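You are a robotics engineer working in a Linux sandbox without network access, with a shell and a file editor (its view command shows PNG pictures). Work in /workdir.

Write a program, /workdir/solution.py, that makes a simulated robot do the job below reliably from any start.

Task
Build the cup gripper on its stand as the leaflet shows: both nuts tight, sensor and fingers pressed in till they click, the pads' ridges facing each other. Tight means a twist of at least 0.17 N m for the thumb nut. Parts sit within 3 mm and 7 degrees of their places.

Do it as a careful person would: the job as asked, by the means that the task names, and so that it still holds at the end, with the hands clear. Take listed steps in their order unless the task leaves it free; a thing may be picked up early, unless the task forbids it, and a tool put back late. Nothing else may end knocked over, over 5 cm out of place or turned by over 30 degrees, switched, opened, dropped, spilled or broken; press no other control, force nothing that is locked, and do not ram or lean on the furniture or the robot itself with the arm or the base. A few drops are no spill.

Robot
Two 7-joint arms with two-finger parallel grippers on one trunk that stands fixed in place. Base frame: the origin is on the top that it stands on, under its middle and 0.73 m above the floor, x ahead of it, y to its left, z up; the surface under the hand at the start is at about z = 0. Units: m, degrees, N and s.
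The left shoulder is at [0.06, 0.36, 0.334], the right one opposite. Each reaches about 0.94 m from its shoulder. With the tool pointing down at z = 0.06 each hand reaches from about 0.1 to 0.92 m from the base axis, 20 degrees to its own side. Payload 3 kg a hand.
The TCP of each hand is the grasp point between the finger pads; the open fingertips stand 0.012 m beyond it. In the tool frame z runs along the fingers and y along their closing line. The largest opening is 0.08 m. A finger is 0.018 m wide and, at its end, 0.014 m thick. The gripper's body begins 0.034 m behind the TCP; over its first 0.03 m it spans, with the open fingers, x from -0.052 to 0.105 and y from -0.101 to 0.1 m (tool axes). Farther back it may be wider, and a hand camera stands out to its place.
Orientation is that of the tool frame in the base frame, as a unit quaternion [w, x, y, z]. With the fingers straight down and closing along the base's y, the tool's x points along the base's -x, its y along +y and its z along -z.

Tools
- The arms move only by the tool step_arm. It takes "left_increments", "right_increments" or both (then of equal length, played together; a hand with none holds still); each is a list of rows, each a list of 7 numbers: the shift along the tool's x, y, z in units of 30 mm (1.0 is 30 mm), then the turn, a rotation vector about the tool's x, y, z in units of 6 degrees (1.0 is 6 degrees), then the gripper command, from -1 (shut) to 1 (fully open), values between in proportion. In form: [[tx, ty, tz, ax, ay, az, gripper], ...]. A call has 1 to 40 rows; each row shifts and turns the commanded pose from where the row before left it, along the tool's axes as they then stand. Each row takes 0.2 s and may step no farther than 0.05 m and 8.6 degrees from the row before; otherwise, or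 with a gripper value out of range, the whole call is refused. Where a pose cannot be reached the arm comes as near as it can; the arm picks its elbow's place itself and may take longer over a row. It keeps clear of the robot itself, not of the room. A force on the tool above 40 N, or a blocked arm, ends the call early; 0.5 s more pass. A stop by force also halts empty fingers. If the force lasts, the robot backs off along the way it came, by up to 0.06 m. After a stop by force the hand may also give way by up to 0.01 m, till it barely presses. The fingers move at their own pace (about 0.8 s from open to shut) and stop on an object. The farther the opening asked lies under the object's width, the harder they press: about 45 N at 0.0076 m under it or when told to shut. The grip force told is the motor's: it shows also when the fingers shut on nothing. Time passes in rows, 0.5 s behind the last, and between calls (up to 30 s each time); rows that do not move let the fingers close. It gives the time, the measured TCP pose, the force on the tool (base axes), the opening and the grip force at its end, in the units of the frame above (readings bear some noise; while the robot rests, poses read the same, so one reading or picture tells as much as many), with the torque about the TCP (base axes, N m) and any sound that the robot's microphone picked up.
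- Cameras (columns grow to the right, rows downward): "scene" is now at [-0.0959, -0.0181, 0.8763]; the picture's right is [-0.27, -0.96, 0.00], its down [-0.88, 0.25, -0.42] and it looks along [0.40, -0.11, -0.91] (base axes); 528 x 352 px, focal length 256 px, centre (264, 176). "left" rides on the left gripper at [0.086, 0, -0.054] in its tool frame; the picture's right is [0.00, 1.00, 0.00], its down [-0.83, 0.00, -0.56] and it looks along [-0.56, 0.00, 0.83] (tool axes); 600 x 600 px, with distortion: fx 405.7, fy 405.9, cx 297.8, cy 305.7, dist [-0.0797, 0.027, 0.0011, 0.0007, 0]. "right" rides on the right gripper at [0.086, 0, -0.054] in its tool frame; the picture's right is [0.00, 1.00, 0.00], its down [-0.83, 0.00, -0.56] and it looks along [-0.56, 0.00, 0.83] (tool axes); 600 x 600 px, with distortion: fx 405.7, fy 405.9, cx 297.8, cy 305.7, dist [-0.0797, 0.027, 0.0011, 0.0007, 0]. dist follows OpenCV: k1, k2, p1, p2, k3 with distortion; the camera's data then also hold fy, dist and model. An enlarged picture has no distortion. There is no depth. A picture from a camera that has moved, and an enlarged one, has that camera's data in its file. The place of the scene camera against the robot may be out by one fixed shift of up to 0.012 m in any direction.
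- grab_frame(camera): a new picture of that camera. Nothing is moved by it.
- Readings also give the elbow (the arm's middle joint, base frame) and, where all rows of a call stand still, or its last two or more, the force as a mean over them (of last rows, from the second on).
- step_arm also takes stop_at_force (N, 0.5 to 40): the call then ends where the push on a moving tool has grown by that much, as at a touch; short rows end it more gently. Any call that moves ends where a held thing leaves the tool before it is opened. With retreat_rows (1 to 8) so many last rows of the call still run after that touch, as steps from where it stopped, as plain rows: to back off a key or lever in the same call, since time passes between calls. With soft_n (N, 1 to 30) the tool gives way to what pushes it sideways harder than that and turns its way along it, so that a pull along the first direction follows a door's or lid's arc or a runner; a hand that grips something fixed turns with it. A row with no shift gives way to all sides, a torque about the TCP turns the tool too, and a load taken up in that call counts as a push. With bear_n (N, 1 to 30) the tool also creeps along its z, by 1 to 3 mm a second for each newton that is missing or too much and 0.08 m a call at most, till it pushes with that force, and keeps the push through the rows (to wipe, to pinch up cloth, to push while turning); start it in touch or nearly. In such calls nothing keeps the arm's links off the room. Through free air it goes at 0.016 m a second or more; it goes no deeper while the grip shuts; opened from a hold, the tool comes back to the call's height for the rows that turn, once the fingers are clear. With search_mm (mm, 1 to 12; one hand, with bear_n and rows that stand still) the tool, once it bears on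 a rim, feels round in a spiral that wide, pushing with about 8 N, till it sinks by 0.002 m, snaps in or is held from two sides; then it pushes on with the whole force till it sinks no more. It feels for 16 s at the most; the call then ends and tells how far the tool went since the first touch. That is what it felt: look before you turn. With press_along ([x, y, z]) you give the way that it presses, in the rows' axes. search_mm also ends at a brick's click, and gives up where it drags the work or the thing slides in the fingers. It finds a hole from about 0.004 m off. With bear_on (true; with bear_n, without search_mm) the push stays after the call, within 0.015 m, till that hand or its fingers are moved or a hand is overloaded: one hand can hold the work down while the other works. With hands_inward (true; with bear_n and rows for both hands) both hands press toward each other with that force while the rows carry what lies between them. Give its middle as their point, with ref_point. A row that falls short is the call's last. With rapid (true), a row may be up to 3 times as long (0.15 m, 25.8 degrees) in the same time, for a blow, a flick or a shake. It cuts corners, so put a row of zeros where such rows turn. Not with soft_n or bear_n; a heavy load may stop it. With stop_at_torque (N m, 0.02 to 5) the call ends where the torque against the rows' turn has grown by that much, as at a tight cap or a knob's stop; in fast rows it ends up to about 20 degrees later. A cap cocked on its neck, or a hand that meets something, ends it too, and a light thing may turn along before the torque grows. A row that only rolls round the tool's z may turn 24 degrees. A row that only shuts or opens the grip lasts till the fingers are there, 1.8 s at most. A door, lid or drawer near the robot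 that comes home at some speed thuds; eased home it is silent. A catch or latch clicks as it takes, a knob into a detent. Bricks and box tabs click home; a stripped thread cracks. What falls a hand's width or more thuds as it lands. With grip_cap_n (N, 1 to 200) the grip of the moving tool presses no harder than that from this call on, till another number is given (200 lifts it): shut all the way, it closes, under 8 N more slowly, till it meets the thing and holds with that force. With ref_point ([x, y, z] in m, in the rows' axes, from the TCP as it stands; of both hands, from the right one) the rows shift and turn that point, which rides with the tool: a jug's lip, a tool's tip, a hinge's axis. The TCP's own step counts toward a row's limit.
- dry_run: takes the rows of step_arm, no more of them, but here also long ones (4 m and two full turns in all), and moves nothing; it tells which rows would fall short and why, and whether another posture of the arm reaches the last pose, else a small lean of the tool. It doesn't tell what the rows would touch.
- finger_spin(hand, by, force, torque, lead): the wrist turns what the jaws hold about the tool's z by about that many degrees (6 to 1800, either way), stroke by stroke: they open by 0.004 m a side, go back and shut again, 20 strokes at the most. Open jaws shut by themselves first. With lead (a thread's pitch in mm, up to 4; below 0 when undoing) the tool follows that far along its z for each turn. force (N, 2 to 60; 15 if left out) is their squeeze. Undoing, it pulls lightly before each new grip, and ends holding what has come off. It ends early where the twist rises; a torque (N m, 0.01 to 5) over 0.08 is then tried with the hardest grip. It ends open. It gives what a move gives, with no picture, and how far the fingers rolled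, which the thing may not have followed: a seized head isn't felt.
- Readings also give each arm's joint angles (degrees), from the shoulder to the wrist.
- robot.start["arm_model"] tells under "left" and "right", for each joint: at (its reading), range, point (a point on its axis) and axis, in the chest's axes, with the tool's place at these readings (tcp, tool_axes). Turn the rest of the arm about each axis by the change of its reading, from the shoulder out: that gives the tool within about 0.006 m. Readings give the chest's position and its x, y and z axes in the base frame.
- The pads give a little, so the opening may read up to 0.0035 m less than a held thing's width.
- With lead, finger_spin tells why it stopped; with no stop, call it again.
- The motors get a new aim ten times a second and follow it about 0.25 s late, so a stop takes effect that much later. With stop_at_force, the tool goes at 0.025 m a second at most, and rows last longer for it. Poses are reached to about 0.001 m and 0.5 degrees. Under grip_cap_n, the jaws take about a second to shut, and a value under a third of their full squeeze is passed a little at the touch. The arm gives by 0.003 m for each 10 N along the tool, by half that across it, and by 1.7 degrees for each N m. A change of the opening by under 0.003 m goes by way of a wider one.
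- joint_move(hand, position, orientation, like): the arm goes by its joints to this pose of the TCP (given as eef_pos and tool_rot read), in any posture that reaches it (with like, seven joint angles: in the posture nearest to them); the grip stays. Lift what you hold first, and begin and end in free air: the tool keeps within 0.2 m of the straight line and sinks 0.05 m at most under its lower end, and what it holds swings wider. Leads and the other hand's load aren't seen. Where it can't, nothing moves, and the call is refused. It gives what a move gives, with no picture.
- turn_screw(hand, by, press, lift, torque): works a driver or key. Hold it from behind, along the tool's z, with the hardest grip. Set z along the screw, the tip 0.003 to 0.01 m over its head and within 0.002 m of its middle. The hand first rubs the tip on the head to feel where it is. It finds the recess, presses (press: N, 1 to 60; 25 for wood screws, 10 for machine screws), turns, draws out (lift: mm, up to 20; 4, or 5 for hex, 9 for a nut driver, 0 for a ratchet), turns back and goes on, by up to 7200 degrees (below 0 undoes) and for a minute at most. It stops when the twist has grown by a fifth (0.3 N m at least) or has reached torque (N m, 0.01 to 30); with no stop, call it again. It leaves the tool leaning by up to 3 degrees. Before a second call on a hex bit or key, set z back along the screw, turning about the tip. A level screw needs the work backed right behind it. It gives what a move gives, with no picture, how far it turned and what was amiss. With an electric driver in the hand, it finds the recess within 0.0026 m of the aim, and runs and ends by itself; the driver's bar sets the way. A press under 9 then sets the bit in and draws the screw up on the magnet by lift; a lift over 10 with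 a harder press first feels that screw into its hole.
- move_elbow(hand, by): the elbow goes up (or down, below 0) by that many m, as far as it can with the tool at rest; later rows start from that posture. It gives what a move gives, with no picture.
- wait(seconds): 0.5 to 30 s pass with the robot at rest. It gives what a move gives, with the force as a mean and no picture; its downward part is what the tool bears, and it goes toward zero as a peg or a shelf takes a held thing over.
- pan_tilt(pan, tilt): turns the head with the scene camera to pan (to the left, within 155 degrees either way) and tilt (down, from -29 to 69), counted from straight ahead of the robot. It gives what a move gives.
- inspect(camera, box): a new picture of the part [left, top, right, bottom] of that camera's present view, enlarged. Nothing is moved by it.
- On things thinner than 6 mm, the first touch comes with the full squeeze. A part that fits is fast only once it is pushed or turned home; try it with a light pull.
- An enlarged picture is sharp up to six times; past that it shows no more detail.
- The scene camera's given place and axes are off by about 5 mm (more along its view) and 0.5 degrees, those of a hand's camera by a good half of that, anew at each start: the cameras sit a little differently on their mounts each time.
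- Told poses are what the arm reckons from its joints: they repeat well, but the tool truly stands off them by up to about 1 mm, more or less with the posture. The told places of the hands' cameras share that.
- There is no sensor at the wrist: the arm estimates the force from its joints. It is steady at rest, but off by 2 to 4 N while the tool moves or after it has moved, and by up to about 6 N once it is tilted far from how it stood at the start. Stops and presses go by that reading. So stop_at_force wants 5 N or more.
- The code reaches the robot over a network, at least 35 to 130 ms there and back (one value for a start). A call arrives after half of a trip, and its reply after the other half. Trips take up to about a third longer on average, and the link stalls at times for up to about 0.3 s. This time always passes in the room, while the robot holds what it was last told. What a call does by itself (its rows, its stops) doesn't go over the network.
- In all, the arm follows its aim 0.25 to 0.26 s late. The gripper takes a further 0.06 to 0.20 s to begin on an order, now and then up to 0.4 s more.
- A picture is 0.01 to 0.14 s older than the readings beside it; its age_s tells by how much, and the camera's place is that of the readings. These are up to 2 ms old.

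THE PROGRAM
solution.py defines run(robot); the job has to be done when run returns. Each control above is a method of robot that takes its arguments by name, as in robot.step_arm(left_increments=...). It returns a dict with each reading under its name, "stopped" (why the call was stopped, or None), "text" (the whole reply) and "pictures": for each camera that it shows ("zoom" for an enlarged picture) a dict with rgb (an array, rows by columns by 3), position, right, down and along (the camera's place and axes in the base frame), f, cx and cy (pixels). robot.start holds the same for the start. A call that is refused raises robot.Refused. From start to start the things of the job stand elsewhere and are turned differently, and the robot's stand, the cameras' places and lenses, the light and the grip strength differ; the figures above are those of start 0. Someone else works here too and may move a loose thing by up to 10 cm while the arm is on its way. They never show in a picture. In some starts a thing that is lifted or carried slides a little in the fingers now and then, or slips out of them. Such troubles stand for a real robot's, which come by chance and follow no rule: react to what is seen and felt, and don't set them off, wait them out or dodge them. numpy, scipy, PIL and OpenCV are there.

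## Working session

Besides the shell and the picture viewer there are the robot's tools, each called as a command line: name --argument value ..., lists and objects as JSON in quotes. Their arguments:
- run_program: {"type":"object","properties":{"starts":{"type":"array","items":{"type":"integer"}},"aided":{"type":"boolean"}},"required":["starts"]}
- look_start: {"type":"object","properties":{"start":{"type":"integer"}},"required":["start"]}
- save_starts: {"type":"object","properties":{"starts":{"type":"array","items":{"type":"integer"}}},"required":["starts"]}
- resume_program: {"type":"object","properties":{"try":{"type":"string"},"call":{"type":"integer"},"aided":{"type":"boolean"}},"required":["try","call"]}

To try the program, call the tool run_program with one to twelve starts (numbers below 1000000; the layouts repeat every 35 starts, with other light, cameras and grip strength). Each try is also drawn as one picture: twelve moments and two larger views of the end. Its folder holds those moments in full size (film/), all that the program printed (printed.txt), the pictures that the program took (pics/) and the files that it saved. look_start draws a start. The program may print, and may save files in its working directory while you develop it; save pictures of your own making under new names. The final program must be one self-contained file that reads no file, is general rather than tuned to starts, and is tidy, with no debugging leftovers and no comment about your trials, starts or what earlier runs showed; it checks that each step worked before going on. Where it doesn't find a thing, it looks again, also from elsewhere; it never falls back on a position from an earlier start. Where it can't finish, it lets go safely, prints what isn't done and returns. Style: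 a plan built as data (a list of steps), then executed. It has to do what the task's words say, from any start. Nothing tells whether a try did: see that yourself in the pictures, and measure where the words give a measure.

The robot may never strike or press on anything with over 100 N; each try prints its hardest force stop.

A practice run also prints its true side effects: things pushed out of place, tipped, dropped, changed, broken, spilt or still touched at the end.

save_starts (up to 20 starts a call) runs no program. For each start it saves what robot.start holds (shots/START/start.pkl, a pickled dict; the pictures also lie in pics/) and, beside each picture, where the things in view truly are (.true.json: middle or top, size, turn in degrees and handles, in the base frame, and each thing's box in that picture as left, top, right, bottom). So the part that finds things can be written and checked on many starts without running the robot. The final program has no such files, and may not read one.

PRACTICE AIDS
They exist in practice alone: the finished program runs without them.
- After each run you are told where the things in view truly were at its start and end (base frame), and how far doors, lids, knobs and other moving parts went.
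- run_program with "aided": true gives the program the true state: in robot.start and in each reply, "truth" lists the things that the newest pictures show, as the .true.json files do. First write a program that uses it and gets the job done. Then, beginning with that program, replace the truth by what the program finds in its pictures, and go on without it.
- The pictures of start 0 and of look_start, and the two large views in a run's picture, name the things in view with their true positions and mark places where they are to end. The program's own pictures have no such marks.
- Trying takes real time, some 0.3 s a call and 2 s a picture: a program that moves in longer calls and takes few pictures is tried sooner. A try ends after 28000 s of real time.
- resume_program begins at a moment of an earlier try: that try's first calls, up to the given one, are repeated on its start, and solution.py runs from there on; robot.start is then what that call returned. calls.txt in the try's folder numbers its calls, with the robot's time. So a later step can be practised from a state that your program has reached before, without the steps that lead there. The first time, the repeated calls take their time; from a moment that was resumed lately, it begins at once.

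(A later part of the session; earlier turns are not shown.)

```bash
cd /workdir; cat src/55_table.py src/60_planning.py
```

```text
# --------------------------------------------------------------- the table

LIKELY = 0.22
SURE = 0.42
EXAMINED = 2.0
ROUND_THE_STAND = np.array([(-430.0, -640.0), (450.0, 640.0)])
SOCKETS = [level(x, 0, 12) for x in (-62, 62)]
RUNS = collections.defaultdict(int, slide=7, finger=7, pad=7)


def overlap(a, b):
    """Whether two things would stand in each other."""
    if norm(a.middle - b.middle) > a.shape.radius + b.shape.radius or abs(a.bottom - b.bottom) > RAISED:
        return False
    small, large = sorted((a, b), key=lambda thing: thing.shape.radius)
    if not (is_flat(a.pose) and is_flat(b.pose)):
        return np.mean(large.shape.distance(apply(inv(large.pose), small.cloud)) < 0.5) > 0.25
    points = np.float32(small.cloud[::5, :2])
    outlines = [cv2.convexHull(np.float32(apply(large.pose, solid.corners)[:, :2])) for solid in large.shape.solids]
    return np.mean([any(cv2.pointPolygonTest(outline, point, True) > -1 for outline in outlines) for point in points]) > 0.25


@dataclass(eq=False)
class Built(Thing):
    """A part on the stand: where it was seen and where it belongs, both in the stand's frame."""
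    seat: np.ndarray = field(default_factory=level)


def is_seated(kind, seat, pose):
    run = np.clip(offset(seat, pose)[0], -RUNS[kind], RUNS[kind])
    return near(seat @ level(run), pose, 2.5, 5)


class Table:
    """What is known of the things on the table. `expected` counts the loose things of each kind that must be there.

    The slides run freely along the rail, and with them the parts that they carry: RUNS tells how far."""

    def __init__(self, steps):
        self.steps = {step.kind: step for step in steps}
        self.expected = collections.Counter({step.kind: len(step.seats) for step in steps}, holder=1, notebook=1)
        self.loose, self.leaflet, self.stand = [], None, level(350)
        self.built = [Built("stand", level())]

    @property
    def assembly(self):
        return [thing.seen_from(self.stand) for thing in self.built]

    @property
    def bounds(self):
        """The least and the greatest x and y of the table's top."""
        return self.stand[:2, 3] + ROUND_THE_STAND

    @property
    def firm(self):
        """The stand with those parts on it that cannot run, in the stand's frame."""
        return Group([thing.solid for thing in self.built if not RUNS[thing.kind]])

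    def of_kind(self, kind):
        return sorted((thing for thing in self.loose if thing.kind == kind), key=lambda thing: -thing.score)

    def all_found(self, kind):
        return sum(thing.score > SURE for thing in self.of_kind(kind)) >= self.expected[kind]

    def open_seats(self, step):
        return [seat for seat in step.seats
                if not any(thing.kind == step.kind and gap(thing.seat, seat) < 5 for thing in self.built)]

    def berths(self, kind):
        """The places other than the table that are made for a part of that kind."""
        step = self.steps[kind]
        sockets = [holder.pose @ socket for holder in self.of_kind("holder") for socket in SOCKETS if kind == "finger"]
        return sockets + [self.stand @ seat for seat in self.open_seats(step) + (step.via.seats if step.via else [])]

    def can_rest(self, part):
        """Whether a part could lie so: on the table or on something else, and in nothing."""
        def distances(thing):
            return thing.shape.distance(apply(inv(thing.pose), part.cloud))

        borne = part.bottom < RAISED or any(distances(thing).min() < 4 for thing in self.loose + self.assembly)
        return (borne and within(part.middle, self.bounds) and np.mean(distances(self.leaflet) < 0) < 0.05
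                and not any(overlap(part, thing) for thing in self.loose if thing.score > SURE))

    def add_built(self, kind, seat, pose):
        """Counts a part as built, given the pose in the stand's frame at which it was seen."""
        x, y, _, _, _, yaw = offset(seat, pose)
        self.built.append(Built(kind, seat @ level(x, y, 0, yaw), seat=seat))
        self.expected[kind] -= 1
        self.note_run(self.built[-1], pose)

    def note_run(self, part, pose):
        """Where a part that can run was seen along the rail, there its slide is, with all that it carries."""
        for thing in self.built:
            if RUNS[part.kind] and RUNS[thing.kind] and gap(thing.seat, part.seat) < 5:
                thing.pose[0, 3] = pose[0, 3]

    def obstacles(self, arm, but=(), more=()):
        return Obstacles(arm, [thing for thing in self.loose if thing not in but] + [self.leaflet],
                         self.assembly + list(more), self.bounds[1, 0])

    def screens(self, arm):
        """What is sure to be there and may hide things from the arm's camera."""
        return arm.screens() + [thing.solid for thing in self.assembly + [self.leaflet]] + [(TRUNK[arm.name], np.eye(4))]

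    def known(self, arm):
        """The screens, and the loose things that were seen well."""
        return self.screens(arm) + [thing.solid for thing in self.loose if thing.score > SURE]

    def take_in(self, view, screens, kinds=None):
        """Brings the loose things up to date from a picture."""
        kinds = kinds or set(+self.expected)
        found = [thing for kind in sorted(kinds - {"finger"}) for thing in detect(view, kind, screens, self.bounds)]
        found = without_rivals(view, [thing for thing in found if thing.score > LIKELY and within(thing.middle, self.bounds)])
        found += [pin_down(view, "finger", holder.pose @ socket, screens, 2, (0,))
                  for holder in found if holder.kind == "holder" for socket in SOCKETS]
        self.merge(found, [thing for thing in self.loose if not is_gone(view, thing, screens)])
        if "sensor" in kinds and not self.all_found("sensor"):
            supports = [thing for thing in self.loose if thing.shape.radius > 25] + self.assembly[:1]
            self.merge(detect_perched_sensor(view, supports, screens), self.loose)

    def merge(self, found, known):
        """Keeps the best of what was just found and what was known, and no doubtful things beyond those expected."""
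        self.loose = []
        for thing in sorted(found + known, key=lambda thing: weight(thing) * (1.4 if thing in found else 1), reverse=True):
            if thing.score > LIKELY and not any(overlap(thing, other) for other in self.loose):
                self.loose.append(thing)
        self.loose = [thing for thing in self.loose if thing.score > SURE or not self.all_found(thing.kind)]
# ---------------------------------------------------------------- planning

STAND_OFF = 70.0
REACH = 860.0
ALL_ROUND = tuple(range(0, 360, 15))
ACROSS = (90, 270)
TILTS = ((0, 12, 24, -12), (36, 45, -22), (50, 56))
SKEWS = ((0,), (-15, 15), (-30, 30))
Tier = collections.namedtuple("Tier", "tilts skews spare", defaults=((0,), False))
TIERS = [Tier(tilts, skews, spare) for skews in SKEWS for spare in (False, True) for tilts in TILTS]
STEEPEST_CLOSING = 0.45
WOBBLE = 20
SLENDER = dict(sensor=4, finger=2)
TRAVEL_HEIGHTS = (90, 150, 220, 280, 340)
PLACES = np.array(list(itertools.product(range(200, 561, 30), range(-390, 391, 30))), float)
HUBS = np.array(list(itertools.product((300, 420), (-220, 0, 220), (260,))), float)


@dataclass(eq=False)
class Grip:
    """The part's width between the jaws, the fingertips' height on it, and the hand's yaws and place on it.

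    They are told in the part's frame, or in other `axes` that are fixed in it."""
    width: float
    tips: float
    yaws: tuple = (0, 180)
    at: tuple = (0, 0)
    for_fitting: bool = True
    axes: np.ndarray = field(default_factory=level)

    def closing(self, pose, yaw):
        """The direction in which the jaws close on a part at that pose."""
        return (pose @ self.axes @ level(yaw=yaw))[:3, 1]

    def tool(self, part, yaw, tilt):
        """The hand on the part, clear of what it lies on; None where the jaws would get no hold."""
        closing, pose = self.closing(part.pose, yaw), part.pose @ self.axes
        if abs(closing[2]) > STEEPEST_CLOSING:
            return None
        reach = PAD / 2 * (np.cos(np.radians(tilt)) + abs(np.sin(np.radians(tilt))))
        height = min(self.tips + reach, part.shape.high[2] - 2) if is_tipped(pose) else self.tips + reach
        pad = apply(pose, (*self.at, height))
        tool = backed(hand_pose(*pad, np.degrees(np.arctan2(-closing[0], closing[1])), tilt), FINGERTIP - PAD / 2)
        rise = max(2 - lowest(whole_hand(FULL_OPENING), tool), part.bottom + 1.7 - pad[2] + reach, 0)
        bite = [pad + (0, 0, rise - reach + depth) + way * self.width * closing for depth in (5, 10) for way in (-0.45, 0.45)]
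        return lifted(tool, rise) if part.shape.distance(apply(inv(part.pose), bite)).min() < 1 else None


GRIPS = dict(
    disc=[Grip(58, 2.5, ALL_ROUND)],
    ring=[Grip(58, 2.5, ALL_ROUND)],
    motor=[Grip(58, 20, ALL_ROUND), Grip(58, 8, ALL_ROUND, for_fitting=False)],
    rail=[Grip(52, 4)] + [Grip(52, 4, at=(x, 0), for_fitting=False) for x in (-25, 25, -50, 50)],
    pinion=[Grip(16, 5, ALL_ROUND)],
    slide=[Grip(38, 12.5), Grip(38, 5, for_fitting=False), Grip(24, 11, ACROSS, for_fitting=False)],
    stop=[Grip(20, 12.5, at=(x, 0)) for x in (-2.5, 2.5)]
    + [Grip(20, 5, for_fitting=False), Grip(12, 5, ACROSS, for_fitting=False)],
    cover=[Grip(52, 2), Grip(64, 2, ACROSS, for_fitting=False)],
    nut=[Grip(22, 5, ALL_ROUND)],
    sensor=[Grip(14, 14, ALL_ROUND), Grip(14, 21, ALL_ROUND)],
    finger=[Grip(22, 36), Grip(8, 36, ACROSS)],
    pad=[Grip(31, 12), Grip(24, 12, ACROSS, (3, 0), for_fitting=False)],
)


@dataclass(eq=False)
class Load(Thing):
    """A part in the jaws, with its pose in the tool's frame. `bias` is what a fit of it is off by when it has not slid."""
    grip: Grip = None
    tipped: bool = False
    bias: np.ndarray = field(default_factory=level)


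@dataclass(eq=False)
class Grasp:
    """One way to take a part: with which arm, where the tool goes, and how far the jaws are open on the way.

    Jaws that come at a skew turn the part as they shut."""
    arm: Arm
    part: Thing
    grip: Grip
    yaw: float
    skew: float
    tilt: float
    tool: np.ndarray
    cost: float
    opening: float = FULL_OPENING

    def load(self, tool):
        """The part in the tool's frame, once the jaws have shut on it there and set it square."""
        pose = inv(tool) @ self.part.pose
        pivot = apply(pose @ self.grip.axes, (*self.grip.at, self.grip.tips))
        pose = frame(pivot * (1, 0, 1)) @ aligning(self.grip.closing(pose, self.yaw), (0, 1, 0)) @ frame(-pivot) @ pose
        return Load(self.part.kind, pose, grip=self.grip, tipped=is_tipped(self.part.pose))

    def works(self, obstacles):
        """Whether the arm gets there and away again. If so, settles the opening and adds what is awkward to the cost."""
        width = (self.grip.width + PAD * abs(np.sin(np.radians(self.skew)))) / np.cos(np.radians(self.skew))
        if width + 4 > FULL_OPENING or obstacles.hand_room(self.tool, min(width + 5, FULL_OPENING)) <= 0:
            return False
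        for slack in (14, 8, 5):
            self.opening = min(width + slack, FULL_OPENING)
            room = min(obstacles.hand_room(backed(self.tool, way), self.opening) for way in (0, 20, 45, STAND_OFF))
            if room > 1.5:
                break
        if room <= 0 or whole_hand(round(self.opening)).holds(apply(inv(self.tool), self.part.cloud)).any():
            return False
        path, load = way_out(self.tool, self.part), self.load(self.tool)
        self.cost += strain(self.arm, obstacles, self.tool, path[-1]) + 2 * (14 - slack) + 40 / (1 + room)
        return self.cost < np.inf and all(obstacles.hand_room(pose, self.grip.width, load) > -1 for pose in path[1:])


def spare_grips(part):
    """Grips for moving a part however it lies: across each of its axes that is about level, at places all along it."""
    closings, up = list(part.pose[:3, :3].T), (0, 0, 1)
    if isinstance(part.shape.solids[0], Cylinder):
        closings[:2] = [unit(np.cross(closings[2], up))] if abs(closings[2][2]) < 0.99 else []
    for closing in (closing for closing in closings if abs(closing[2]) < STEEPEST_CLOSING):
        along = unit(np.cross(closing, up))
        axes = frame(part.middle, np.c_[along, closing, np.cross(along, closing)])
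        cloud = apply(inv(axes), part.cloud)
        first, last = cloud[:, 0].min(), cloud[:, 0].max()
        for x in np.linspace(first + 3, last - 3, 2 + int((last - first) / 14)):
            strip = cloud[abs(cloud[:, 0] - x) < PAD / 2]
            tips = max(strip[:, 2].max() - 12, strip[:, 2].min())
            across = strip[strip[:, 2] > tips + 1, 1]
            if len(across):
                yield Grip(np.ptp(across), tips, at=(x, (across.min() + across.max()) / 2), for_fitting=False,
                           axes=inv(part.pose) @ axes)


def grasps(arms, part, tier):
    """The grasps that suit the part as it lies, whatever stands round it."""
    for grip, tilt, skew in itertools.product(spare_grips(part) if tier.spare else GRIPS[part.kind], tier.tilts, tier.skews):
        for yaw in grip.yaws if skew == 0 or grip.yaws is not ALL_ROUND else ():
            tool = grip.tool(part, yaw + skew, tilt)
            incline = np.degrees(np.arcsin(min(abs(grip.closing(part.pose, yaw)[2]), 1)))
            cost = abs(tilt) + abs(skew) + 3 * incline + norm(grip.at) / 3
            yield from (Grasp(arm, part, grip, yaw, skew, tilt, tool, cost) for arm in arms
                        if tool is not None and norm(tool[:2, 3] - arm.chain.base) < REACH)


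def strain(arm, obstacles, *poses):
    """How awkward a run of tool poses is for the arm with its elbow up; infinite where it is out of reach."""
    if any(near(pose, other, 15, 10) for pose in poses for other in arm.shunned):
        return np.inf
    joints, worst = None, 0.0
    for pose in poses:
        joints = arm.chain.solve(pose, joints)
        if joints is None or abs(joints[2]) > 25:
            return np.inf
        points = arm.chain.forward(joints)[1]
        room = obstacles.forearm_room(points)
        if room < 0:
            return np.inf
        spare = np.minimum(joints - arm.chain.range[:, 0], arm.chain.range[:, 1] - joints)
        crowding = max(260 - norm(points[5, :2] - arm.chain.base * (1, -1)), 90 - room, 0)
        worst = max(worst, np.sum(np.maximum(20 - spare, 0)) + max(50 - joints[3], 0) + abs(joints[2]) / 2 + crowding / 2)
    return worst


def way_out(tool, part):
    """The poses by which a part is lifted off the table, out of the holder, or clear of what is on the stand."""
    socketed = part.bottom > PLATE + 1.5 and not is_tipped(part.pose)
    rise = max(34, ROD_TIP + 6 - part.bottom) if part.bottom > PEDESTAL - 3 else 34 if socketed else 6
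    return [lifted(backed(tool, distance), rise) for distance in (0, 12, 30, STAND_OFF)]


@dataclass(eq=False)
class Fitting:
    """How a held part goes on the stand: its seat in the stand's frame, and how far above it the jaws let go."""
    seat: np.ndarray
    drop: float
    cost: float


def best_fitting(arm, load, step, table, obstacles):
    """The easiest way to bring a part, as it is held, to one of the step's open seats; or None."""
    turns, found = np.array(step.turns), []
    if load.grip.yaws is ALL_ROUND and LOOKS[load.kind].period < 90:
        turns = turns - yaw_of(inv(load.pose) @ level(yaw=90)) + 90
    for seat, turn in itertools.product(table.open_seats(step) if load.grip.for_fitting else (), turns):
        tool = table.stand @ seat @ level(yaw=turn) @ inv(load.pose)
        lean = np.degrees(np.arccos(np.clip(-tool[2, 2], -1, 1)))
        for drop in np.arange(0, step.drop + 0.1, 1.0) if lean <= step.lean else ():
            if all(obstacles.hand_room(backed(lifted(tool, drop), way), load.grip.width + slack) > 0.4
                   for way, slack in ((0, -1), (0, RELEASE), (15, RELEASE), (45, RELEASE))):
                rolled = [tool @ level(yaw=roll) for roll in step.rolls]
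                cost = strain(arm, obstacles, lifted(tool, step.entry + 40), tool, *rolled)
                found.append(Fitting(seat @ level(yaw=turn), drop, cost + lean + 2 * drop))
                break
    return min((fitting for fitting in found if fitting.cost < np.inf), key=lambda fitting: fitting.cost, default=None)


def resting_tilts(load):
    """The hand's tilts at which its load would lie firmly on the table: the most upright way first."""
    tilts = np.arange(-180, 180, 0.5)
    ups = np.c_[np.sin(np.radians(tilts)), 0 * tilts, -np.cos(np.radians(tilts))] @ load.pose[:3, :3]
    heights = (ups @ (load.shape.cloud.mean(axis=0) - load.shape.corners).T).max(axis=1)
    erectness = abs(ups[:, 2]) if load.kind in SAME_EITHER_WAY_UP else ups[:, 2]
    order = np.lexsort((abs(tilts), -np.round(3 * erectness)))
    return tilts[order][(heights <= minimum_filter1d(heights, 13, mode="wrap"))[order] & (abs(tilts[order]) < 110)]


def setting(load):
    """How to set the load on the table as nearly upright as can be: the tool's pose, and the part once it is at rest.

    Where the hand cannot lean far enough, the part is left to rock over the last degrees (fewer, if it is slender)."""
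    for tilt in resting_tilts(load):
        rest, ways = hand_pose(0, 0, 0, 0, tilt) @ load.pose, []
        rest = right_way_up(load.kind, aligning(rest[:3, :3] @ (rest[2, :3] * (abs(rest[2, :3]) > 0.045)), (0, 0, 1)) @ rest)
        wobble = WOBBLE if is_tipped(rest) else SLENDER.get(load.kind, WOBBLE)
        for spare in np.linspace(0, wobble, 6):
            tool = hand_pose(0, 0, 0, 0, tilt - spare * np.sign(tilt))
            height = -lowest(load.shape, tool @ load.pose)
            fall = max(2 - lowest(whole_hand(FULL_OPENING), tool) - height, 0)
            if fall < 1 + wobble / 3:
                ways.append((spare + 3 * fall, lifted(tool, height + fall)))
        if ways:
            tool = min(ways, key=lambda way: way[0])[1]
            shifts = [frame(apply(pose, load.shape.middle) * (-1, -1, 0)) for pose in (tool @ load.pose, rest)]
            return shifts[0] @ tool, Thing(load.kind, lifted(shifts[1] @ rest, -lowest(load.shape, rest)), 0.6)
    return None


def sweep(chain, first, last, start, goal):
    """Tool poses from start to goal along the path that the joints take from their first angles to their last."""
    shares = np.linspace(0, 1, 2 + int(abs(last - first).max() / 2.5))
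    poses = [chain.forward(first + share * (last - first))[0] for share in shares]
    before, after = offset(poses[0], start), offset(poses[-1], goal)
    poses = [pose @ twist(before + share * (after - before)) for pose, share in zip(poses, shares)]
    return [lifted(pose, start[2, 3] + share * (goal[2, 3] - start[2, 3]) - pose[2, 3])
            for pose, share in zip(poses, shares)]


def risings(pose):
    """The pose itself and poses above it: back along the fingers, and straight up too if the hand leans far."""
    rises = [height - pose[2, 3] for height in TRAVEL_HEIGHTS if height > pose[2, 3] + 10]
    return ([pose] + [backed(pose, rise / max(-pose[2, 2], 0.5)) for rise in rises]
            + [lifted(pose, rise) for rise in rises if pose[2, 2] > -0.8])


def forearm_passes(chain, joints, path, obstacles):
    """Whether the forearm keeps well clear along the path, or at least as clear as it is at the path's ends."""
    rooms = []
    for pose in path[:-1:3] + path[-1:]:
        solved = chain.solve(pose, joints)
        joints = joints if solved is None else solved
        rooms.append(obstacles.forearm_room(chain.forward(joints)[1]))
    return min(rooms) > min(rooms[0], rooms[-1], 50) - 10


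def leg(chain, start, joints, goal, obstacles, room):
    """Closely spaced poses that lead the tool to the goal, as low as `room` allows; or None."""
    ups = [(up, first) for up in risings(start) for first in [chain.solve(up, joints)] if first is not None]
    overs = [(over, last) for over in risings(goal) for last in [chain.solve(over)] if last is not None]
    tight = [(end, min(room(end), 2) - 1) for end in (start, goal)]

    def clear(pose):
        return room(pose) >= min(PLENTY - 2, *(least + norm(pose[:3, 3] - end[:3, 3]) / 20 if gap(pose, end) > 5 else least
                                               for end, least in tight))

    for (up, first), (over, last) in sorted(itertools.product(ups, overs), key=lambda pair: pair[0][0][2, 3] + pair[1][0][2, 3]):
        path = line(start, up, 20) + sweep(chain, first, last, up, over) + line(over, goal, 20)
        if all(clear(pose) for pose in path[len(path) // 2::3] + path) and forearm_passes(chain, joints, path, obstacles):
            return path
    return None


def routes(arm, goal, obstacles, opening):
    """Ways for the hand to the goal: the direct one, then those on which it turns at a place with more room."""
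    def room(pose):
        return obstacles.hand_room(pose, opening, arm.load)

    hubs = sorted(HUBS, key=lambda hub: norm(hub - arm.aim[:3, 3]) + norm(hub - goal[:3, 3]))
    for stations in [[goal]] + [[frame(hub, arm.aim[:3, :3]), frame(hub, goal[:3, :3]), goal] for hub in hubs]:
        path, joints = [arm.aim], arm.joints
        for station in stations:
            poses = (joints is not None and (station is goal or room(station) > 5)
                     and leg(arm.chain, path[-1], joints, station, obstacles, room))
            if not poses:
                break
            path, joints = path + poses, arm.chain.solve(station)
        else:
            yield path[1:]
```

```bash
cd /workdir; cat src/70_survey.py src/72_handler.py
```

```text
# ----------------------------------------------------- getting about, looking

WHOLE = (0, 0, 600, 600)
QUARTERS = [(x, y, x + 340, y + 340) for y in (0, 200) for x in (0, 260)]
HALVES = [(0, 90, 350, 440), (250, 90, 600, 440)]
LOOKOUTS = [((310, 110, 400, 0, 34), QUARTERS), ((400, 120, 380, 0, 12), HALVES),
            ((430, 420, 380, 0, 12), HALVES), ((350, 430, 400, 0, 34), QUARTERS)]
MORE_LOOKOUTS = [((300, 100, 300, -90, 20), QUARTERS), ((480, 180, 320, -70, 20), QUARTERS),
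                 ((520, 380, 320, 0, 20), QUARTERS), ((360, 440, 300, 60, 20), QUARTERS)]
CALIBRATION = [(-170, 0, 20), (-85, 15, -20), (0, 30, -50), (0, 0, -10), (85, 0, 10)]


class Surveyor:
    """Moves the hands about, one at a time, and keeps the knowledge of the table up to date.

    `blanks` holds the lines of sight along which a kind of part was sought in vain."""

    def __init__(self, robot, steps):
        self.robot, self.table = robot, Table(steps)
        self.arms, self.active = [Arm(robot, name) for name in ("left", "right")], None
        self.blanks = collections.defaultdict(list)

    def travel(self, arm, goal, opening=None, onward=None):
        """Takes the hand to the goal, if it can also go straight on from there to the `onward` pose."""
        if self.active not in (None, arm):
            self.park()
        onward = goal if onward is None else onward
        ways = itertools.islice(routes(arm, goal, self.table.obstacles(arm), max(arm.width, opening or 0)), 4)
        path = next((way for way in ways if arm.can_follow(way + line(goal, onward))), None)
        if path is None:
            arm.shunned.append(onward)
            raise NoWay(f"the {arm.name} hand has no way there")
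        self.active, arm.opening = arm, opening or arm.opening
        if not arm.follow(path):
            raise Setback(f"the {arm.name} hand was stopped on its way")
        arm.straighten()

    def park(self):
        if self.active:
            self.travel(self.active, self.active.parking)
            self.active = None

    def look_round(self, arm, corners=WHOLE):
        view, screens = arm.picture(corners), self.table.screens(arm)
        self.table.take_in(view, screens)
        show("round", view, self.table.loose + [self.table.leaflet], arm.screens())  # dev
        view.cache.clear()
        return view

    def sweep(self, arm, lookouts):
        """Looks over the arm's side of the table. Gives the pictures, each with what hid things in it."""
        views = []
        for (x, y, z, yaw, tilt), tiles in lookouts:
            with contextlib.suppress(Setback):
                self.travel(arm, hand_pose(x, y * arm.side, z, yaw * arm.side, tilt), FULL_OPENING)
                views += [(self.look_round(arm, tile), arm.screens()) for tile in tiles]
        return views

    def circle_round(self, point):
        """Brings a hand's camera to one side of the point after another, and yields its arm each time."""
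        arms = sorted(self.arms, key=lambda arm: norm(point[:2] - arm.chain.base) - 150 * (arm is self.active))
        for tilt, arm, turn in itertools.product((0, 25), arms, (-30, -150, 85, 30, -90)):
            pose, obstacles = arm.vantage(point, turn, tilt, 290), self.table.obstacles(arm)
            if obstacles.hand_room(pose, FULL_OPENING) > 5 and strain(arm, obstacles, pose) < 60:
                with contextlib.suppress(NoWay):
                    self.travel(arm, pose, FULL_OPENING)
                    yield arm

    def examine(self, kind, sight):
        """Looks at a line of sight from three sides. Gives the part there or None, and what else may be the part."""
        table, views, leads = self.table, [], []
        for arm in itertools.islice(self.circle_round(0.8 * sight[0] + 0.2 * sight[1]), 3):
            views.append((arm.look(sight, SHAPES[kind].radius + 15), table.known(arm)))
            leads += suspects(arm.picture(WHOLE), kind, table.known(arm), table.bounds)
        if len(views) < 2:
            return None, leads
        part = locate(views, kind, sight, table.berths(kind))
        trace("  located", listing([part]), part.pose[2], len(views), sight.ravel(), len(leads))  # dev
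        for view, screens in views: show("locate", view, [part], screens)  # dev
        if part.score < LIKELY or not table.can_rest(part):
            return None, leads
        centred = norm(np.linspace(*sight, 30) - part.middle, axis=1).min() < 30
        if part.score < (SURE if centred else 0.6):
            return None, leads + [(3, plumb_line(part))]
        return Thing(kind, part.pose, EXAMINED), leads

    def follow_up(self, kind, leads):
        """Examines one lead after another, the best-attested first. Gives the part, or None."""
        def promise(sight):
            return (sum(worth for worth, other in leads if cross(sight, other))
                    * 0.3 ** sum(cross(sight, blank) for blank in self.blanks[kind]))

        for _ in range(5):
            if not leads:
                break
            sight = max((sight for _, sight in leads), key=promise)
            part, more = self.examine(kind, sight)
            if part:
                return part
            self.blanks[kind].append(sight)
            leads = [lead for lead in leads + more if not cross(lead[1], sight)]
        return None

    def track_down(self, stray):
        """Looks for a part at and round the place where it was last. Gives it as it lies now, or None."""
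        self.blanks[stray.kind].clear()
        return self.follow_up(stray.kind, [(1, plumb_line(stray))])

    def search_table(self, kinds, lookouts):
        """Looks over the table again for parts that are missing, also for any that do not lie flat on it."""
        table, leads = self.table, collections.defaultdict(list)

        def missing():
            return [kind for kind in kinds if not table.all_found(kind)]

        for arm in sorted(self.arms, key=lambda arm: arm is not self.active):
            for view, screens in self.sweep(arm, lookouts) if missing() else ():
                for kind in missing():
                    leads[kind] += suspects(view, kind, screens + table.known(arm), table.bounds)
        for kind in missing():
            part = self.follow_up(kind, leads[kind])
            table.merge([part] if part else [], table.loose)

    def overlook(self):
        """Finds the leaflet, the stand and the notebook roughly, with the head's camera."""
        table = self.table
        screens = [(TRUNK["left"], np.eye(4))] + [link for arm in self.arms for link in arm.chain.links(arm.joints)]
        for pan in (0, -20, 20):
            self.robot.pan_tilt(pan=pan, tilt=65)
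            self.robot.wait(seconds=0.5)
            picture = self.robot.grab_frame(camera="scene")["pictures"]["scene"]
            whole = View(picture, camera_frame(picture))
            table.leaflet, stands = detect_leaflet(whole, screens), []
            for middle in np.array([(350, 0, 0), (560, 400, 0), (560, -400, 0)]):
                half = 250 * whole.scale(middle) * whole.size / whole.size[0]
                pixel = np.clip(whole.project(middle), half, whole.size - half)
                corners = [int(round(corner)) for corner in (*(pixel - half), *(pixel + half))]
                picture = self.robot.inspect(camera="scene", box=corners)["pictures"]["zoom"]
                view = View(picture, camera_frame(picture))
                stands += detect(view, "stand", screens + [table.leaflet.solid], table.bounds)
                table.take_in(view, screens + [table.leaflet.solid], {"notebook"})
            stands = [stand for stand in stands if stand.score > 0.3]
            if stands and table.leaflet.score > 0.35:
                table.stand = upright(max(stands, key=lambda stand: stand.score).pose)
                return
        raise Setback("the stand and the leaflet are not to be seen")

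    def sight_stand(self, arm, reach):
        """The stand's pose as the hand's camera shows it, and the weights of its six freedoms."""
        shape, screens = SHAPES["stand"], arm.screens()
        view = arm.look(apply(self.table.stand, shape.corners), reach)
        poses = [self.table.stand @ level(yaw=yaw) for yaw in np.arange(-4, 4.1, 1.0)]
        guesses = [fit([(view, screens)], shape, pose, (9, 9, 6, 1, 1, 3), (4, 3, 2, 1.5, 1, 0.7, 0.5, 0.35, 0.35))
                   for _, pose in search(view, shape, poses, FLAT, reach, 1.5, screens, 3)]
        pose = max(guesses, key=lambda guess: edge_score(view, shape, guess, screens), default=None)
        if pose is None or edge_score(view, shape, pose, screens) < 0.35:
            raise Setback("the stand does not show in the hand's camera")
        show("stand", view, [Thing("stand", pose)], screens)  # dev
        rows = 0.3 * edge_equations(view, shape, pose, screens, 0.35)[0]
        doubt = inv(rows.T @ rows) + np.diag([0.25, 0.25, 0.25, 0.07, 0.07, 0.07]) ** 2
        return pose, np.linalg.cholesky(inv(doubt)).T

    def calibrate(self, arm):
        """Finds where the camera sits on the hand, from pictures of the stand taken from all round."""
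        table, sightings = self.table, []
        for turn, tilt, back in CALIBRATION:
            spot = level(*table.stand[:2, 3], 0, arm.chain.bearing(table.stand) + turn)
            with contextlib.suppress(Setback):
                self.travel(arm, spot @ hand_pose(-back, 0, 190, 0, tilt), FULL_OPENING)
                pose, weights = self.sight_stand(arm, 16 if sightings else 36)
                camera, table.stand = arm.pose @ arm.mount, upright(pose)
                sightings.append((camera, inv(camera) @ pose, weights))
        if len(sightings) < 3:
            raise Setback(f"the {arm.name} camera could not be calibrated")

        def misses(values):
            stand, change = table.stand @ twist(values[6:]), twist(values[:6])
            return np.concatenate([weights @ offset(stand, camera @ change @ seen) for camera, seen, weights in sightings]
                                  + [values / (4, 4, 4, 0.4, 0.4, 0.4, 20, 20, 0.6, 0.05, 0.05, 9)])

        values = least_squares(misses, np.zeros(12), loss="soft_l1", f_scale=2).x
        trace("cal", arm.name, len(sightings), values, round(np.sum(misses(values) ** 2), 1))  # dev
        arm.mount, table.stand = arm.mount @ twist(values[:6]), upright(table.stand @ twist(values[6:]))
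        arm.stand = table.stand

    def survey(self):
        """Clears the head's view, calibrates both hand cameras, and finds what is on the table."""
        table = self.table
        for arm in self.arms:
            arm.move(lifted(arm.aim, max(0, arm.parking[2, 3] - arm.aim[2, 3])))
        for arm in self.arms * 2:
            if gap(arm.pose, arm.parking) > 20:
                arm.jump(arm.parking)
        if any(gap(arm.pose, arm.parking) > 20 for arm in self.arms):
            raise Setback("the arms could not be moved aside")
        self.overlook()
        views, from_head = [], table.stand
        for arm in self.arms:
            self.calibrate(arm)
            if not views:
                shift = frame(table.stand[:3, 3] - from_head[:3, 3])
                table.leaflet, table.loose = table.leaflet.seen_from(shift), [t.seen_from(shift) for t in table.loose]
            views += self.sweep(arm, LOOKOUTS)
        before = table.leaflet.pose  # dev
        table.leaflet.pose = fit(views, *table.leaflet.solid, (10, 1, 10, 0, 2, 0), (12, 8, 5, 3, 2, 2))
        trace("leaflet", table.leaflet.pose[:2, 3], offset(before, table.leaflet.pose))  # dev
        trace("found", listing(table.loose))  # dev
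        self.search_table([kind for kind in table.steps if len(table.of_kind(kind)) < table.expected[kind]], MORE_LOOKOUTS)
        trace("missing", [kind for kind in table.steps if not table.all_found(kind)])  # dev
# ----------------------------------------------- taking parts, putting them down

ATTEMPTS = 16
LONGEST_SLIP = 32.0


def small_slip(view, screens, tool, load):
    """How the load has moved in the tool's frame, if it has moved but little; and how well the picture shows that."""
    shape = Group([(load.shape, load.pose @ load.bias)])
    pose = fit([(view, screens)], shape, tool, (1, 0.4, 1, 0.7, 2, 0.7), (1, 0.7, 0.5, 0.35, 0.35))
    return inv(tool) @ pose, edge_score(view, shape, pose, screens)


def large_slip(view, screens, tool, load):
    """The same for a load that has sunk in the jaws, or turned about their closing line. Straight down is likeliest."""
    shape, poses = Group([(load.shape, load.pose @ load.bias)]), []
    for fall in np.linspace(0, LONGEST_SLIP - 6, 4):
        pitched = [lifted(tool, -fall) @ twist((0, 0, 0, 0, pitch, 0)) for pitch in np.arange(-30, 30.1, 2.5)]
        poses += [fit([(view, screens)], shape, guess, (3, 0.4, 3, 0.7, 5, 0.7))
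                  for _, guess in search(view, shape, pitched, tool[:3, :3:2].T, 7.5, 0.75, screens)]

    def score(pose):
        return edge_score(view, shape, pose, screens) - 0.025 * gap(tool, pose) - 0.004 * abs(offset(tool, pose)[4])

    best = max(poses, key=lambda pose: len(view.outline(shape, pose, screens)[0]) ** 0.5 * (score(pose) - 0.3), default=tool)
    return inv(tool) @ best, score(best)


class Handler(Surveyor):
    """Chooses grasps, takes parts, watches them in the jaws, and puts them down. `intent` is the grasp on its way."""

    def __init__(self, robot, steps):
        super().__init__(robot, steps)
        self.intent, self.shut_in = None, []

    # ---- choosing

    def stage(self, load):
        """Where the load has to go next."""
        step = self.table.steps[load.kind]
        return step.via if load.tipped and step.via else step

    def is_intended(self, grasp):
        return self.intent is not None and grasp.arm is self.intent.arm and near(grasp.tool, self.intent.tool, 12, 10)

    def best_grasp(self, parts, sequel, tiers, but=(), more=()):
        """The cheapest grasp in the first tier that has one; or None.

        `sequel` tells what it costs to go on from a load. Things in `but` count as gone, those in `more` as there."""
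        obstacles = functools.lru_cache(lambda arm, part: self.table.obstacles(arm, [part, *but], more))
        for tier in tiers:
            options, rated = [grasp for part in parts for grasp in grasps(self.arms, part, tier)], {}
            for grasp in options:
                turn = norm(offset(grasp.arm.aim, grasp.tool)[3:])
                grasp.cost += turn / 30 + 20 * (grasp.arm is not self.active) + 50 * (not self.is_intended(grasp))
            for grasp in sorted(options, key=lambda grasp: grasp.cost):
                if len(rated) == 8 or any(cost < grasp.cost + 5 for cost in rated.values()):
                    break
                around = obstacles(grasp.arm, grasp.part)
                cost = sequel(grasp, around)
                if cost < np.inf and grasp.works(around):
                    rated[grasp] = grasp.cost + cost
            if rated:
                return min(rated, key=rated.get)
        return None

    def useful_grasp(self, parts, tiers=TIERS[:len(TILTS)]):
        """A grasp with which a part can go straight to the stand, or else be turned the right way up; or None."""
        def fitting_cost(grasp, obstacles):
            load = grasp.load(grasp.tool)
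            fitting = best_fitting(grasp.arm, load, self.stage(load), self.table, obstacles)
            return fitting.cost if fitting else np.inf

        def righting_cost(grasp, _):
            way = setting(grasp.load(grasp.tool))
            return 0 if way and posture(way[1].pose) > posture(grasp.part.pose) else np.inf

        return (self.best_grasp(parts, fitting_cost, tiers)
                or self.best_grasp([part for part in parts if posture(part.pose) < 1], righting_cost, tiers))

    def any_grasp(self, parts, tiers=TIERS, but=(), more=()):
        """A grasp with which one of the parts can be moved; or None."""
        return self.best_grasp(parts, lambda grasp, _: 0 if setting(grasp.load(grasp.tool)) else np.inf, tiers, but, more)

    def clearing_grasp(self, part):
        """A grasp of a neighbour that is in the part's way; or None."""
        neighbours = {thing for thing in self.table.loose
                      if thing is not part and thing.kind in GRIPS and gap(thing.pose, part.pose) < 200}
        wanted, self.shut_in = self.any_grasp([part], but=neighbours), [part]
        return wanted and self.any_grasp([thing for thing in neighbours
                                          if not wanted.works(self.table.obstacles(wanted.arm, {part} | neighbours - {thing}))])

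    # ---- picking

    def pick(self, choose):
        """Takes a part with the grasp that `choose` gives, which is asked again after each look. Gives the arm."""
        table, self.intent = self.table, None
        for _ in range(ATTEMPTS):
            grasp = choose()
            if grasp is None:
                break
            arm, part = grasp.arm, grasp.part
            if self.is_intended(grasp):
                self.take(grasp)
                return arm
            trace("grasp", arm.name, listing([part]), describe(grasp.tool), grasp.skew, grasp.opening, round(grasp.cost))  # dev
            with contextlib.suppress(NoWay):
                self.intent, count = None, min(len(table.of_kind(part.kind)), table.expected[part.kind])
                self.travel(arm, backed(grasp.tool, STAND_OFF), grasp.opening, grasp.tool)
                self.look_round(arm)
                if len(table.of_kind(part.kind)) < count:
                    raise Setback(f"the {part.kind} is no longer where it was", part)
                self.intent = grasp
        for arm in self.arms:
            arm.shunned.clear()
        raise NoWay("no way to take the part was found")

    def take(self, grasp):
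        """Comes down on the part from where the hand waits, shuts the jaws on it, and lifts it."""
        arm, part = grasp.arm, grasp.part
        self.table.loose.remove(part)
        others = [thing.solid for thing in self.table.loose if thing.score > 0.35 and gap(thing.pose, part.pose) < 150]
        self.close_in(grasp, others)
        arm.set_opening(0)
        view, screens = arm.look(part.corners, 8), self.table.screens(arm) + others
        load, turnable = grasp.load(arm.pose), bool(period_of(part.kind, part.pose))
        pose = arm.pose @ load.pose
        guesses = search(view, part.shape, [turned(pose, part.shape, yaw) for yaw in (-3, -1.5, 0, 1.5, 3) if turnable or not yaw],
                         FLAT, 2 + abs(grasp.skew) / 4, 0.5, screens)
        held = fit([(view, screens)], part.shape, guesses[0][1] if guesses else pose, leeway(pose, 2, 0.1, 3 * turnable))
        show("held", view, [Thing(part.kind, held)], screens)  # dev
        arm.load, load.pose, load.score = load, inv(arm.pose) @ held, edge_score(view, part.shape, held, screens)
        load.bias = inv(load.pose) @ small_slip(view, screens, arm.pose, load)[0] @ load.pose
        trace("  took", "shut", offset(pose, held), "w", round(arm.width, 1), "bias", offset(np.eye(4), load.bias), round(load.score, 2))  # dev
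        path = way_out(arm.aim, part)
        if not (arm.still_holds() and arm.move(path[0], stride=5, stop_at_force=25) and arm.move(path[-1], stride=20)):
            arm.shunned.append(grasp.tool)
            raise Setback(f"the {part.kind} did not come up")
        self.check_load(arm)

    def close_in(self, grasp, others):
        """Brings the open jaws round the part, and makes its pose exact from a picture above it and one at it."""
        arm, part = grasp.arm, grasp.part
        turnable = bool(period_of(part.kind, part.pose))
        spread = leeway(part.pose, 4, 1, 6 * turnable)
        first = arm.look(part.corners, 12), self.table.screens(arm) + others
        seen = pin_down(first[0], part.kind, part.pose, first[1], 4, (-4, -2, 0, 2, 4) if turnable else (0,))
        show("first", first[0], [seen], first[1])  # dev
        if seen.score < (LIKELY if part.score == EXAMINED else 0.5) and edge_score(first[0], *seen.solid, first[1]) < 0.72:
            raise Setback(f"the {part.kind} is not as it seemed", part)
        part.pose, arm.opening = fit([first], part.shape, seen.pose, spread), grasp.opening
        tool = grasp.grip.tool(part, grasp.yaw + grasp.skew, grasp.tilt)
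        arrived = (tool is not None and arm.move(backed(tool, 50)) and arm.move(backed(tool, 6), stop_at_force=12)
                   and arm.move(tool, stride=2, stop_at_force=10))
        if not arrived:
            arm.shunned.append(grasp.tool)
            raise Setback(f"the fingers did not get round the {part.kind}", part)
        second = arm.look(part.corners), self.table.screens(arm) + others
        before = part.pose  # dev
        part.pose = fit([first, second], part.shape, part.pose, spread)
        show("second", second[0], [part], second[1])  # dev
        trace("  close", round(seen.score, 2), offset(before, part.pose), round(edge_score(second[0], *part.solid, second[1]), 2))  # dev
        if edge_score(second[0], *part.solid, second[1]) < 0.25:
            raise Setback(f"the {part.kind} is not between the fingers", part)

    @staticmethod
    def check_grip(arm):
        if not arm.still_holds():
            raise Setback(f"the {arm.load.kind} slipped out")

    def check_load(self, arm, view=None):
        """Looks whether the part is still in the jaws, and where it has slid to."""
        self.check_grip(arm)
        load, corners = arm.load, arm.load.seen_from(arm.pose).corners
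        screens = arm.screens()[:1] + [thing.solid for thing in self.table.assembly]
        view = view or arm.look(np.vstack([corners, corners - (0, 0, LONGEST_SLIP)]))
        slip, score = small_slip(view, screens, arm.pose, load)
        trace("  load", offset(np.eye(4), slip), round(score, 2))  # dev
        if score < 0.9 * load.score:
            far, far_score = large_slip(view, screens, arm.pose, load)
            trace("  load far" if far_score > score + 0.1 else "  # far", offset(np.eye(4), far), round(far_score, 2))  # dev
            if far_score > score + 0.1:
                slip, score = far, far_score
        if score > 0.5 * load.score and not near(level(), slip, 0.5, 1):
            load.pose = slip @ load.pose
        show("load", view, [load.seen_from(arm.pose)], screens[:1])  # dev

    # ---- putting down

    def free_places(self, arm, tool, part):
        """Frames on the table, the best first, in which the arm can set down its load with the tool at that pose.

        They lie well apart, and leave room round the stand and round a part that is `shut_in`."""
        obstacles = self.table.obstacles(arm)
        taken = [(pose, 200) for pose in [self.table.stand] + [t.pose for t in self.table.loose if t in self.shut_in]]
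        space = cKDTree(obstacles.points[:, :2]).query(PLACES)[0] - part.shape.radius
        outlying = np.maximum(abs(PLACES[:, 1]) - 240, 0) + np.maximum(300 - PLACES[:, 0], 0)
        costs = norm(PLACES - arm.aim[:2, 3], axis=1) - 5 * np.minimum(space, 70) + 1.5 * outlying
        for i in np.argsort(costs):
            if space[i] < 15 - part.shape.radius / 3 or any(gap(level(*PLACES[i]), pose) < apart for pose, apart in taken):
                continue
            for yaw in sorted(range(-150, 181, 30), key=abs):
                place = level(*PLACES[i], 0, yaw_of(arm.aim @ POINTING_DOWN) + yaw)
                path = way_out(place @ tool, part)
                if (strain(arm, obstacles, place @ tool, path[-1]) < 30
                        and obstacles.room(part.seen_from(place).solid) >= PLENTY
                        and all(obstacles.hand_room(pose, arm.load.grip.width + 14) > 5 for pose in [place @ tool] + path)):
                    taken.append((place, 100))
                    yield place

    def handy_place(self, arm, tool, part):
        """A free place from which the part can go on toward the stand; failing that, any free place."""
        self.intent = None
        some, all_places = itertools.tee(itertools.islice(self.free_places(arm, tool, part), 60))
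        tiers = TIERS[:len(TILTS)] if is_tipped(part.pose) else [Tier((0,))]
        return next(itertools.chain((place for place in some if self.useful_grasp([part.seen_from(place)], tiers)),
                                    all_places), None)

    def put_down(self, arm):
        """Leaves the load at a free place on the table, as nearly upright as can be."""
        load = arm.load
        self.check_load(arm)
        for _ in range(4):
            way = setting(load)
            place = self.handy_place(arm, *way) if way else None
            if place is None:
                break
            tool, part, held = place @ way[0], way[1].seen_from(place), load.pose
            trace("  put", listing([part]), part.pose[2], describe(tool))  # dev
            with contextlib.suppress(NoWay):
                self.travel(arm, way_out(tool, part)[-1], onward=tool)
                self.look_round(arm)
                self.check_load(arm)
                if near(held, load.pose, 1.5, 3) and self.set_down(arm, tool, part):
                    self.table.loose.append(part)
                    return
        raise Setback(f"no place was found for the {load.kind}")

    def set_down(self, arm, tool, part):
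        """Lowers the load till it touches the table, and lets go. Tells whether it did."""
        path, obstacles = way_out(tool, part), self.table.obstacles(arm)
        if obstacles.hand_room(path[0], arm.load.grip.width + 10, arm.load) < 1:
            return False
        if arm.move(*path[:0:-1], stride=20) and arm.move(path[0], stop_at_force=12):
            arm.move(lifted(tool, -1), stride=1, stop_at_force=6)
        self.check_grip(arm)
        if abs(arm.pose[2, 3] - tool[2, 3]) > 6:
            arm.shunned.append(tool)
            arm.move(*path[1:], stride=20)
            return False
        self.let_go(arm, 10)
        return True

    @staticmethod
    def let_go(arm, slack=RELEASE):
        arm.set_opening(max(arm.load.grip.width, arm.width) + slack)
        arm.load = None
        arm.back_off()
```

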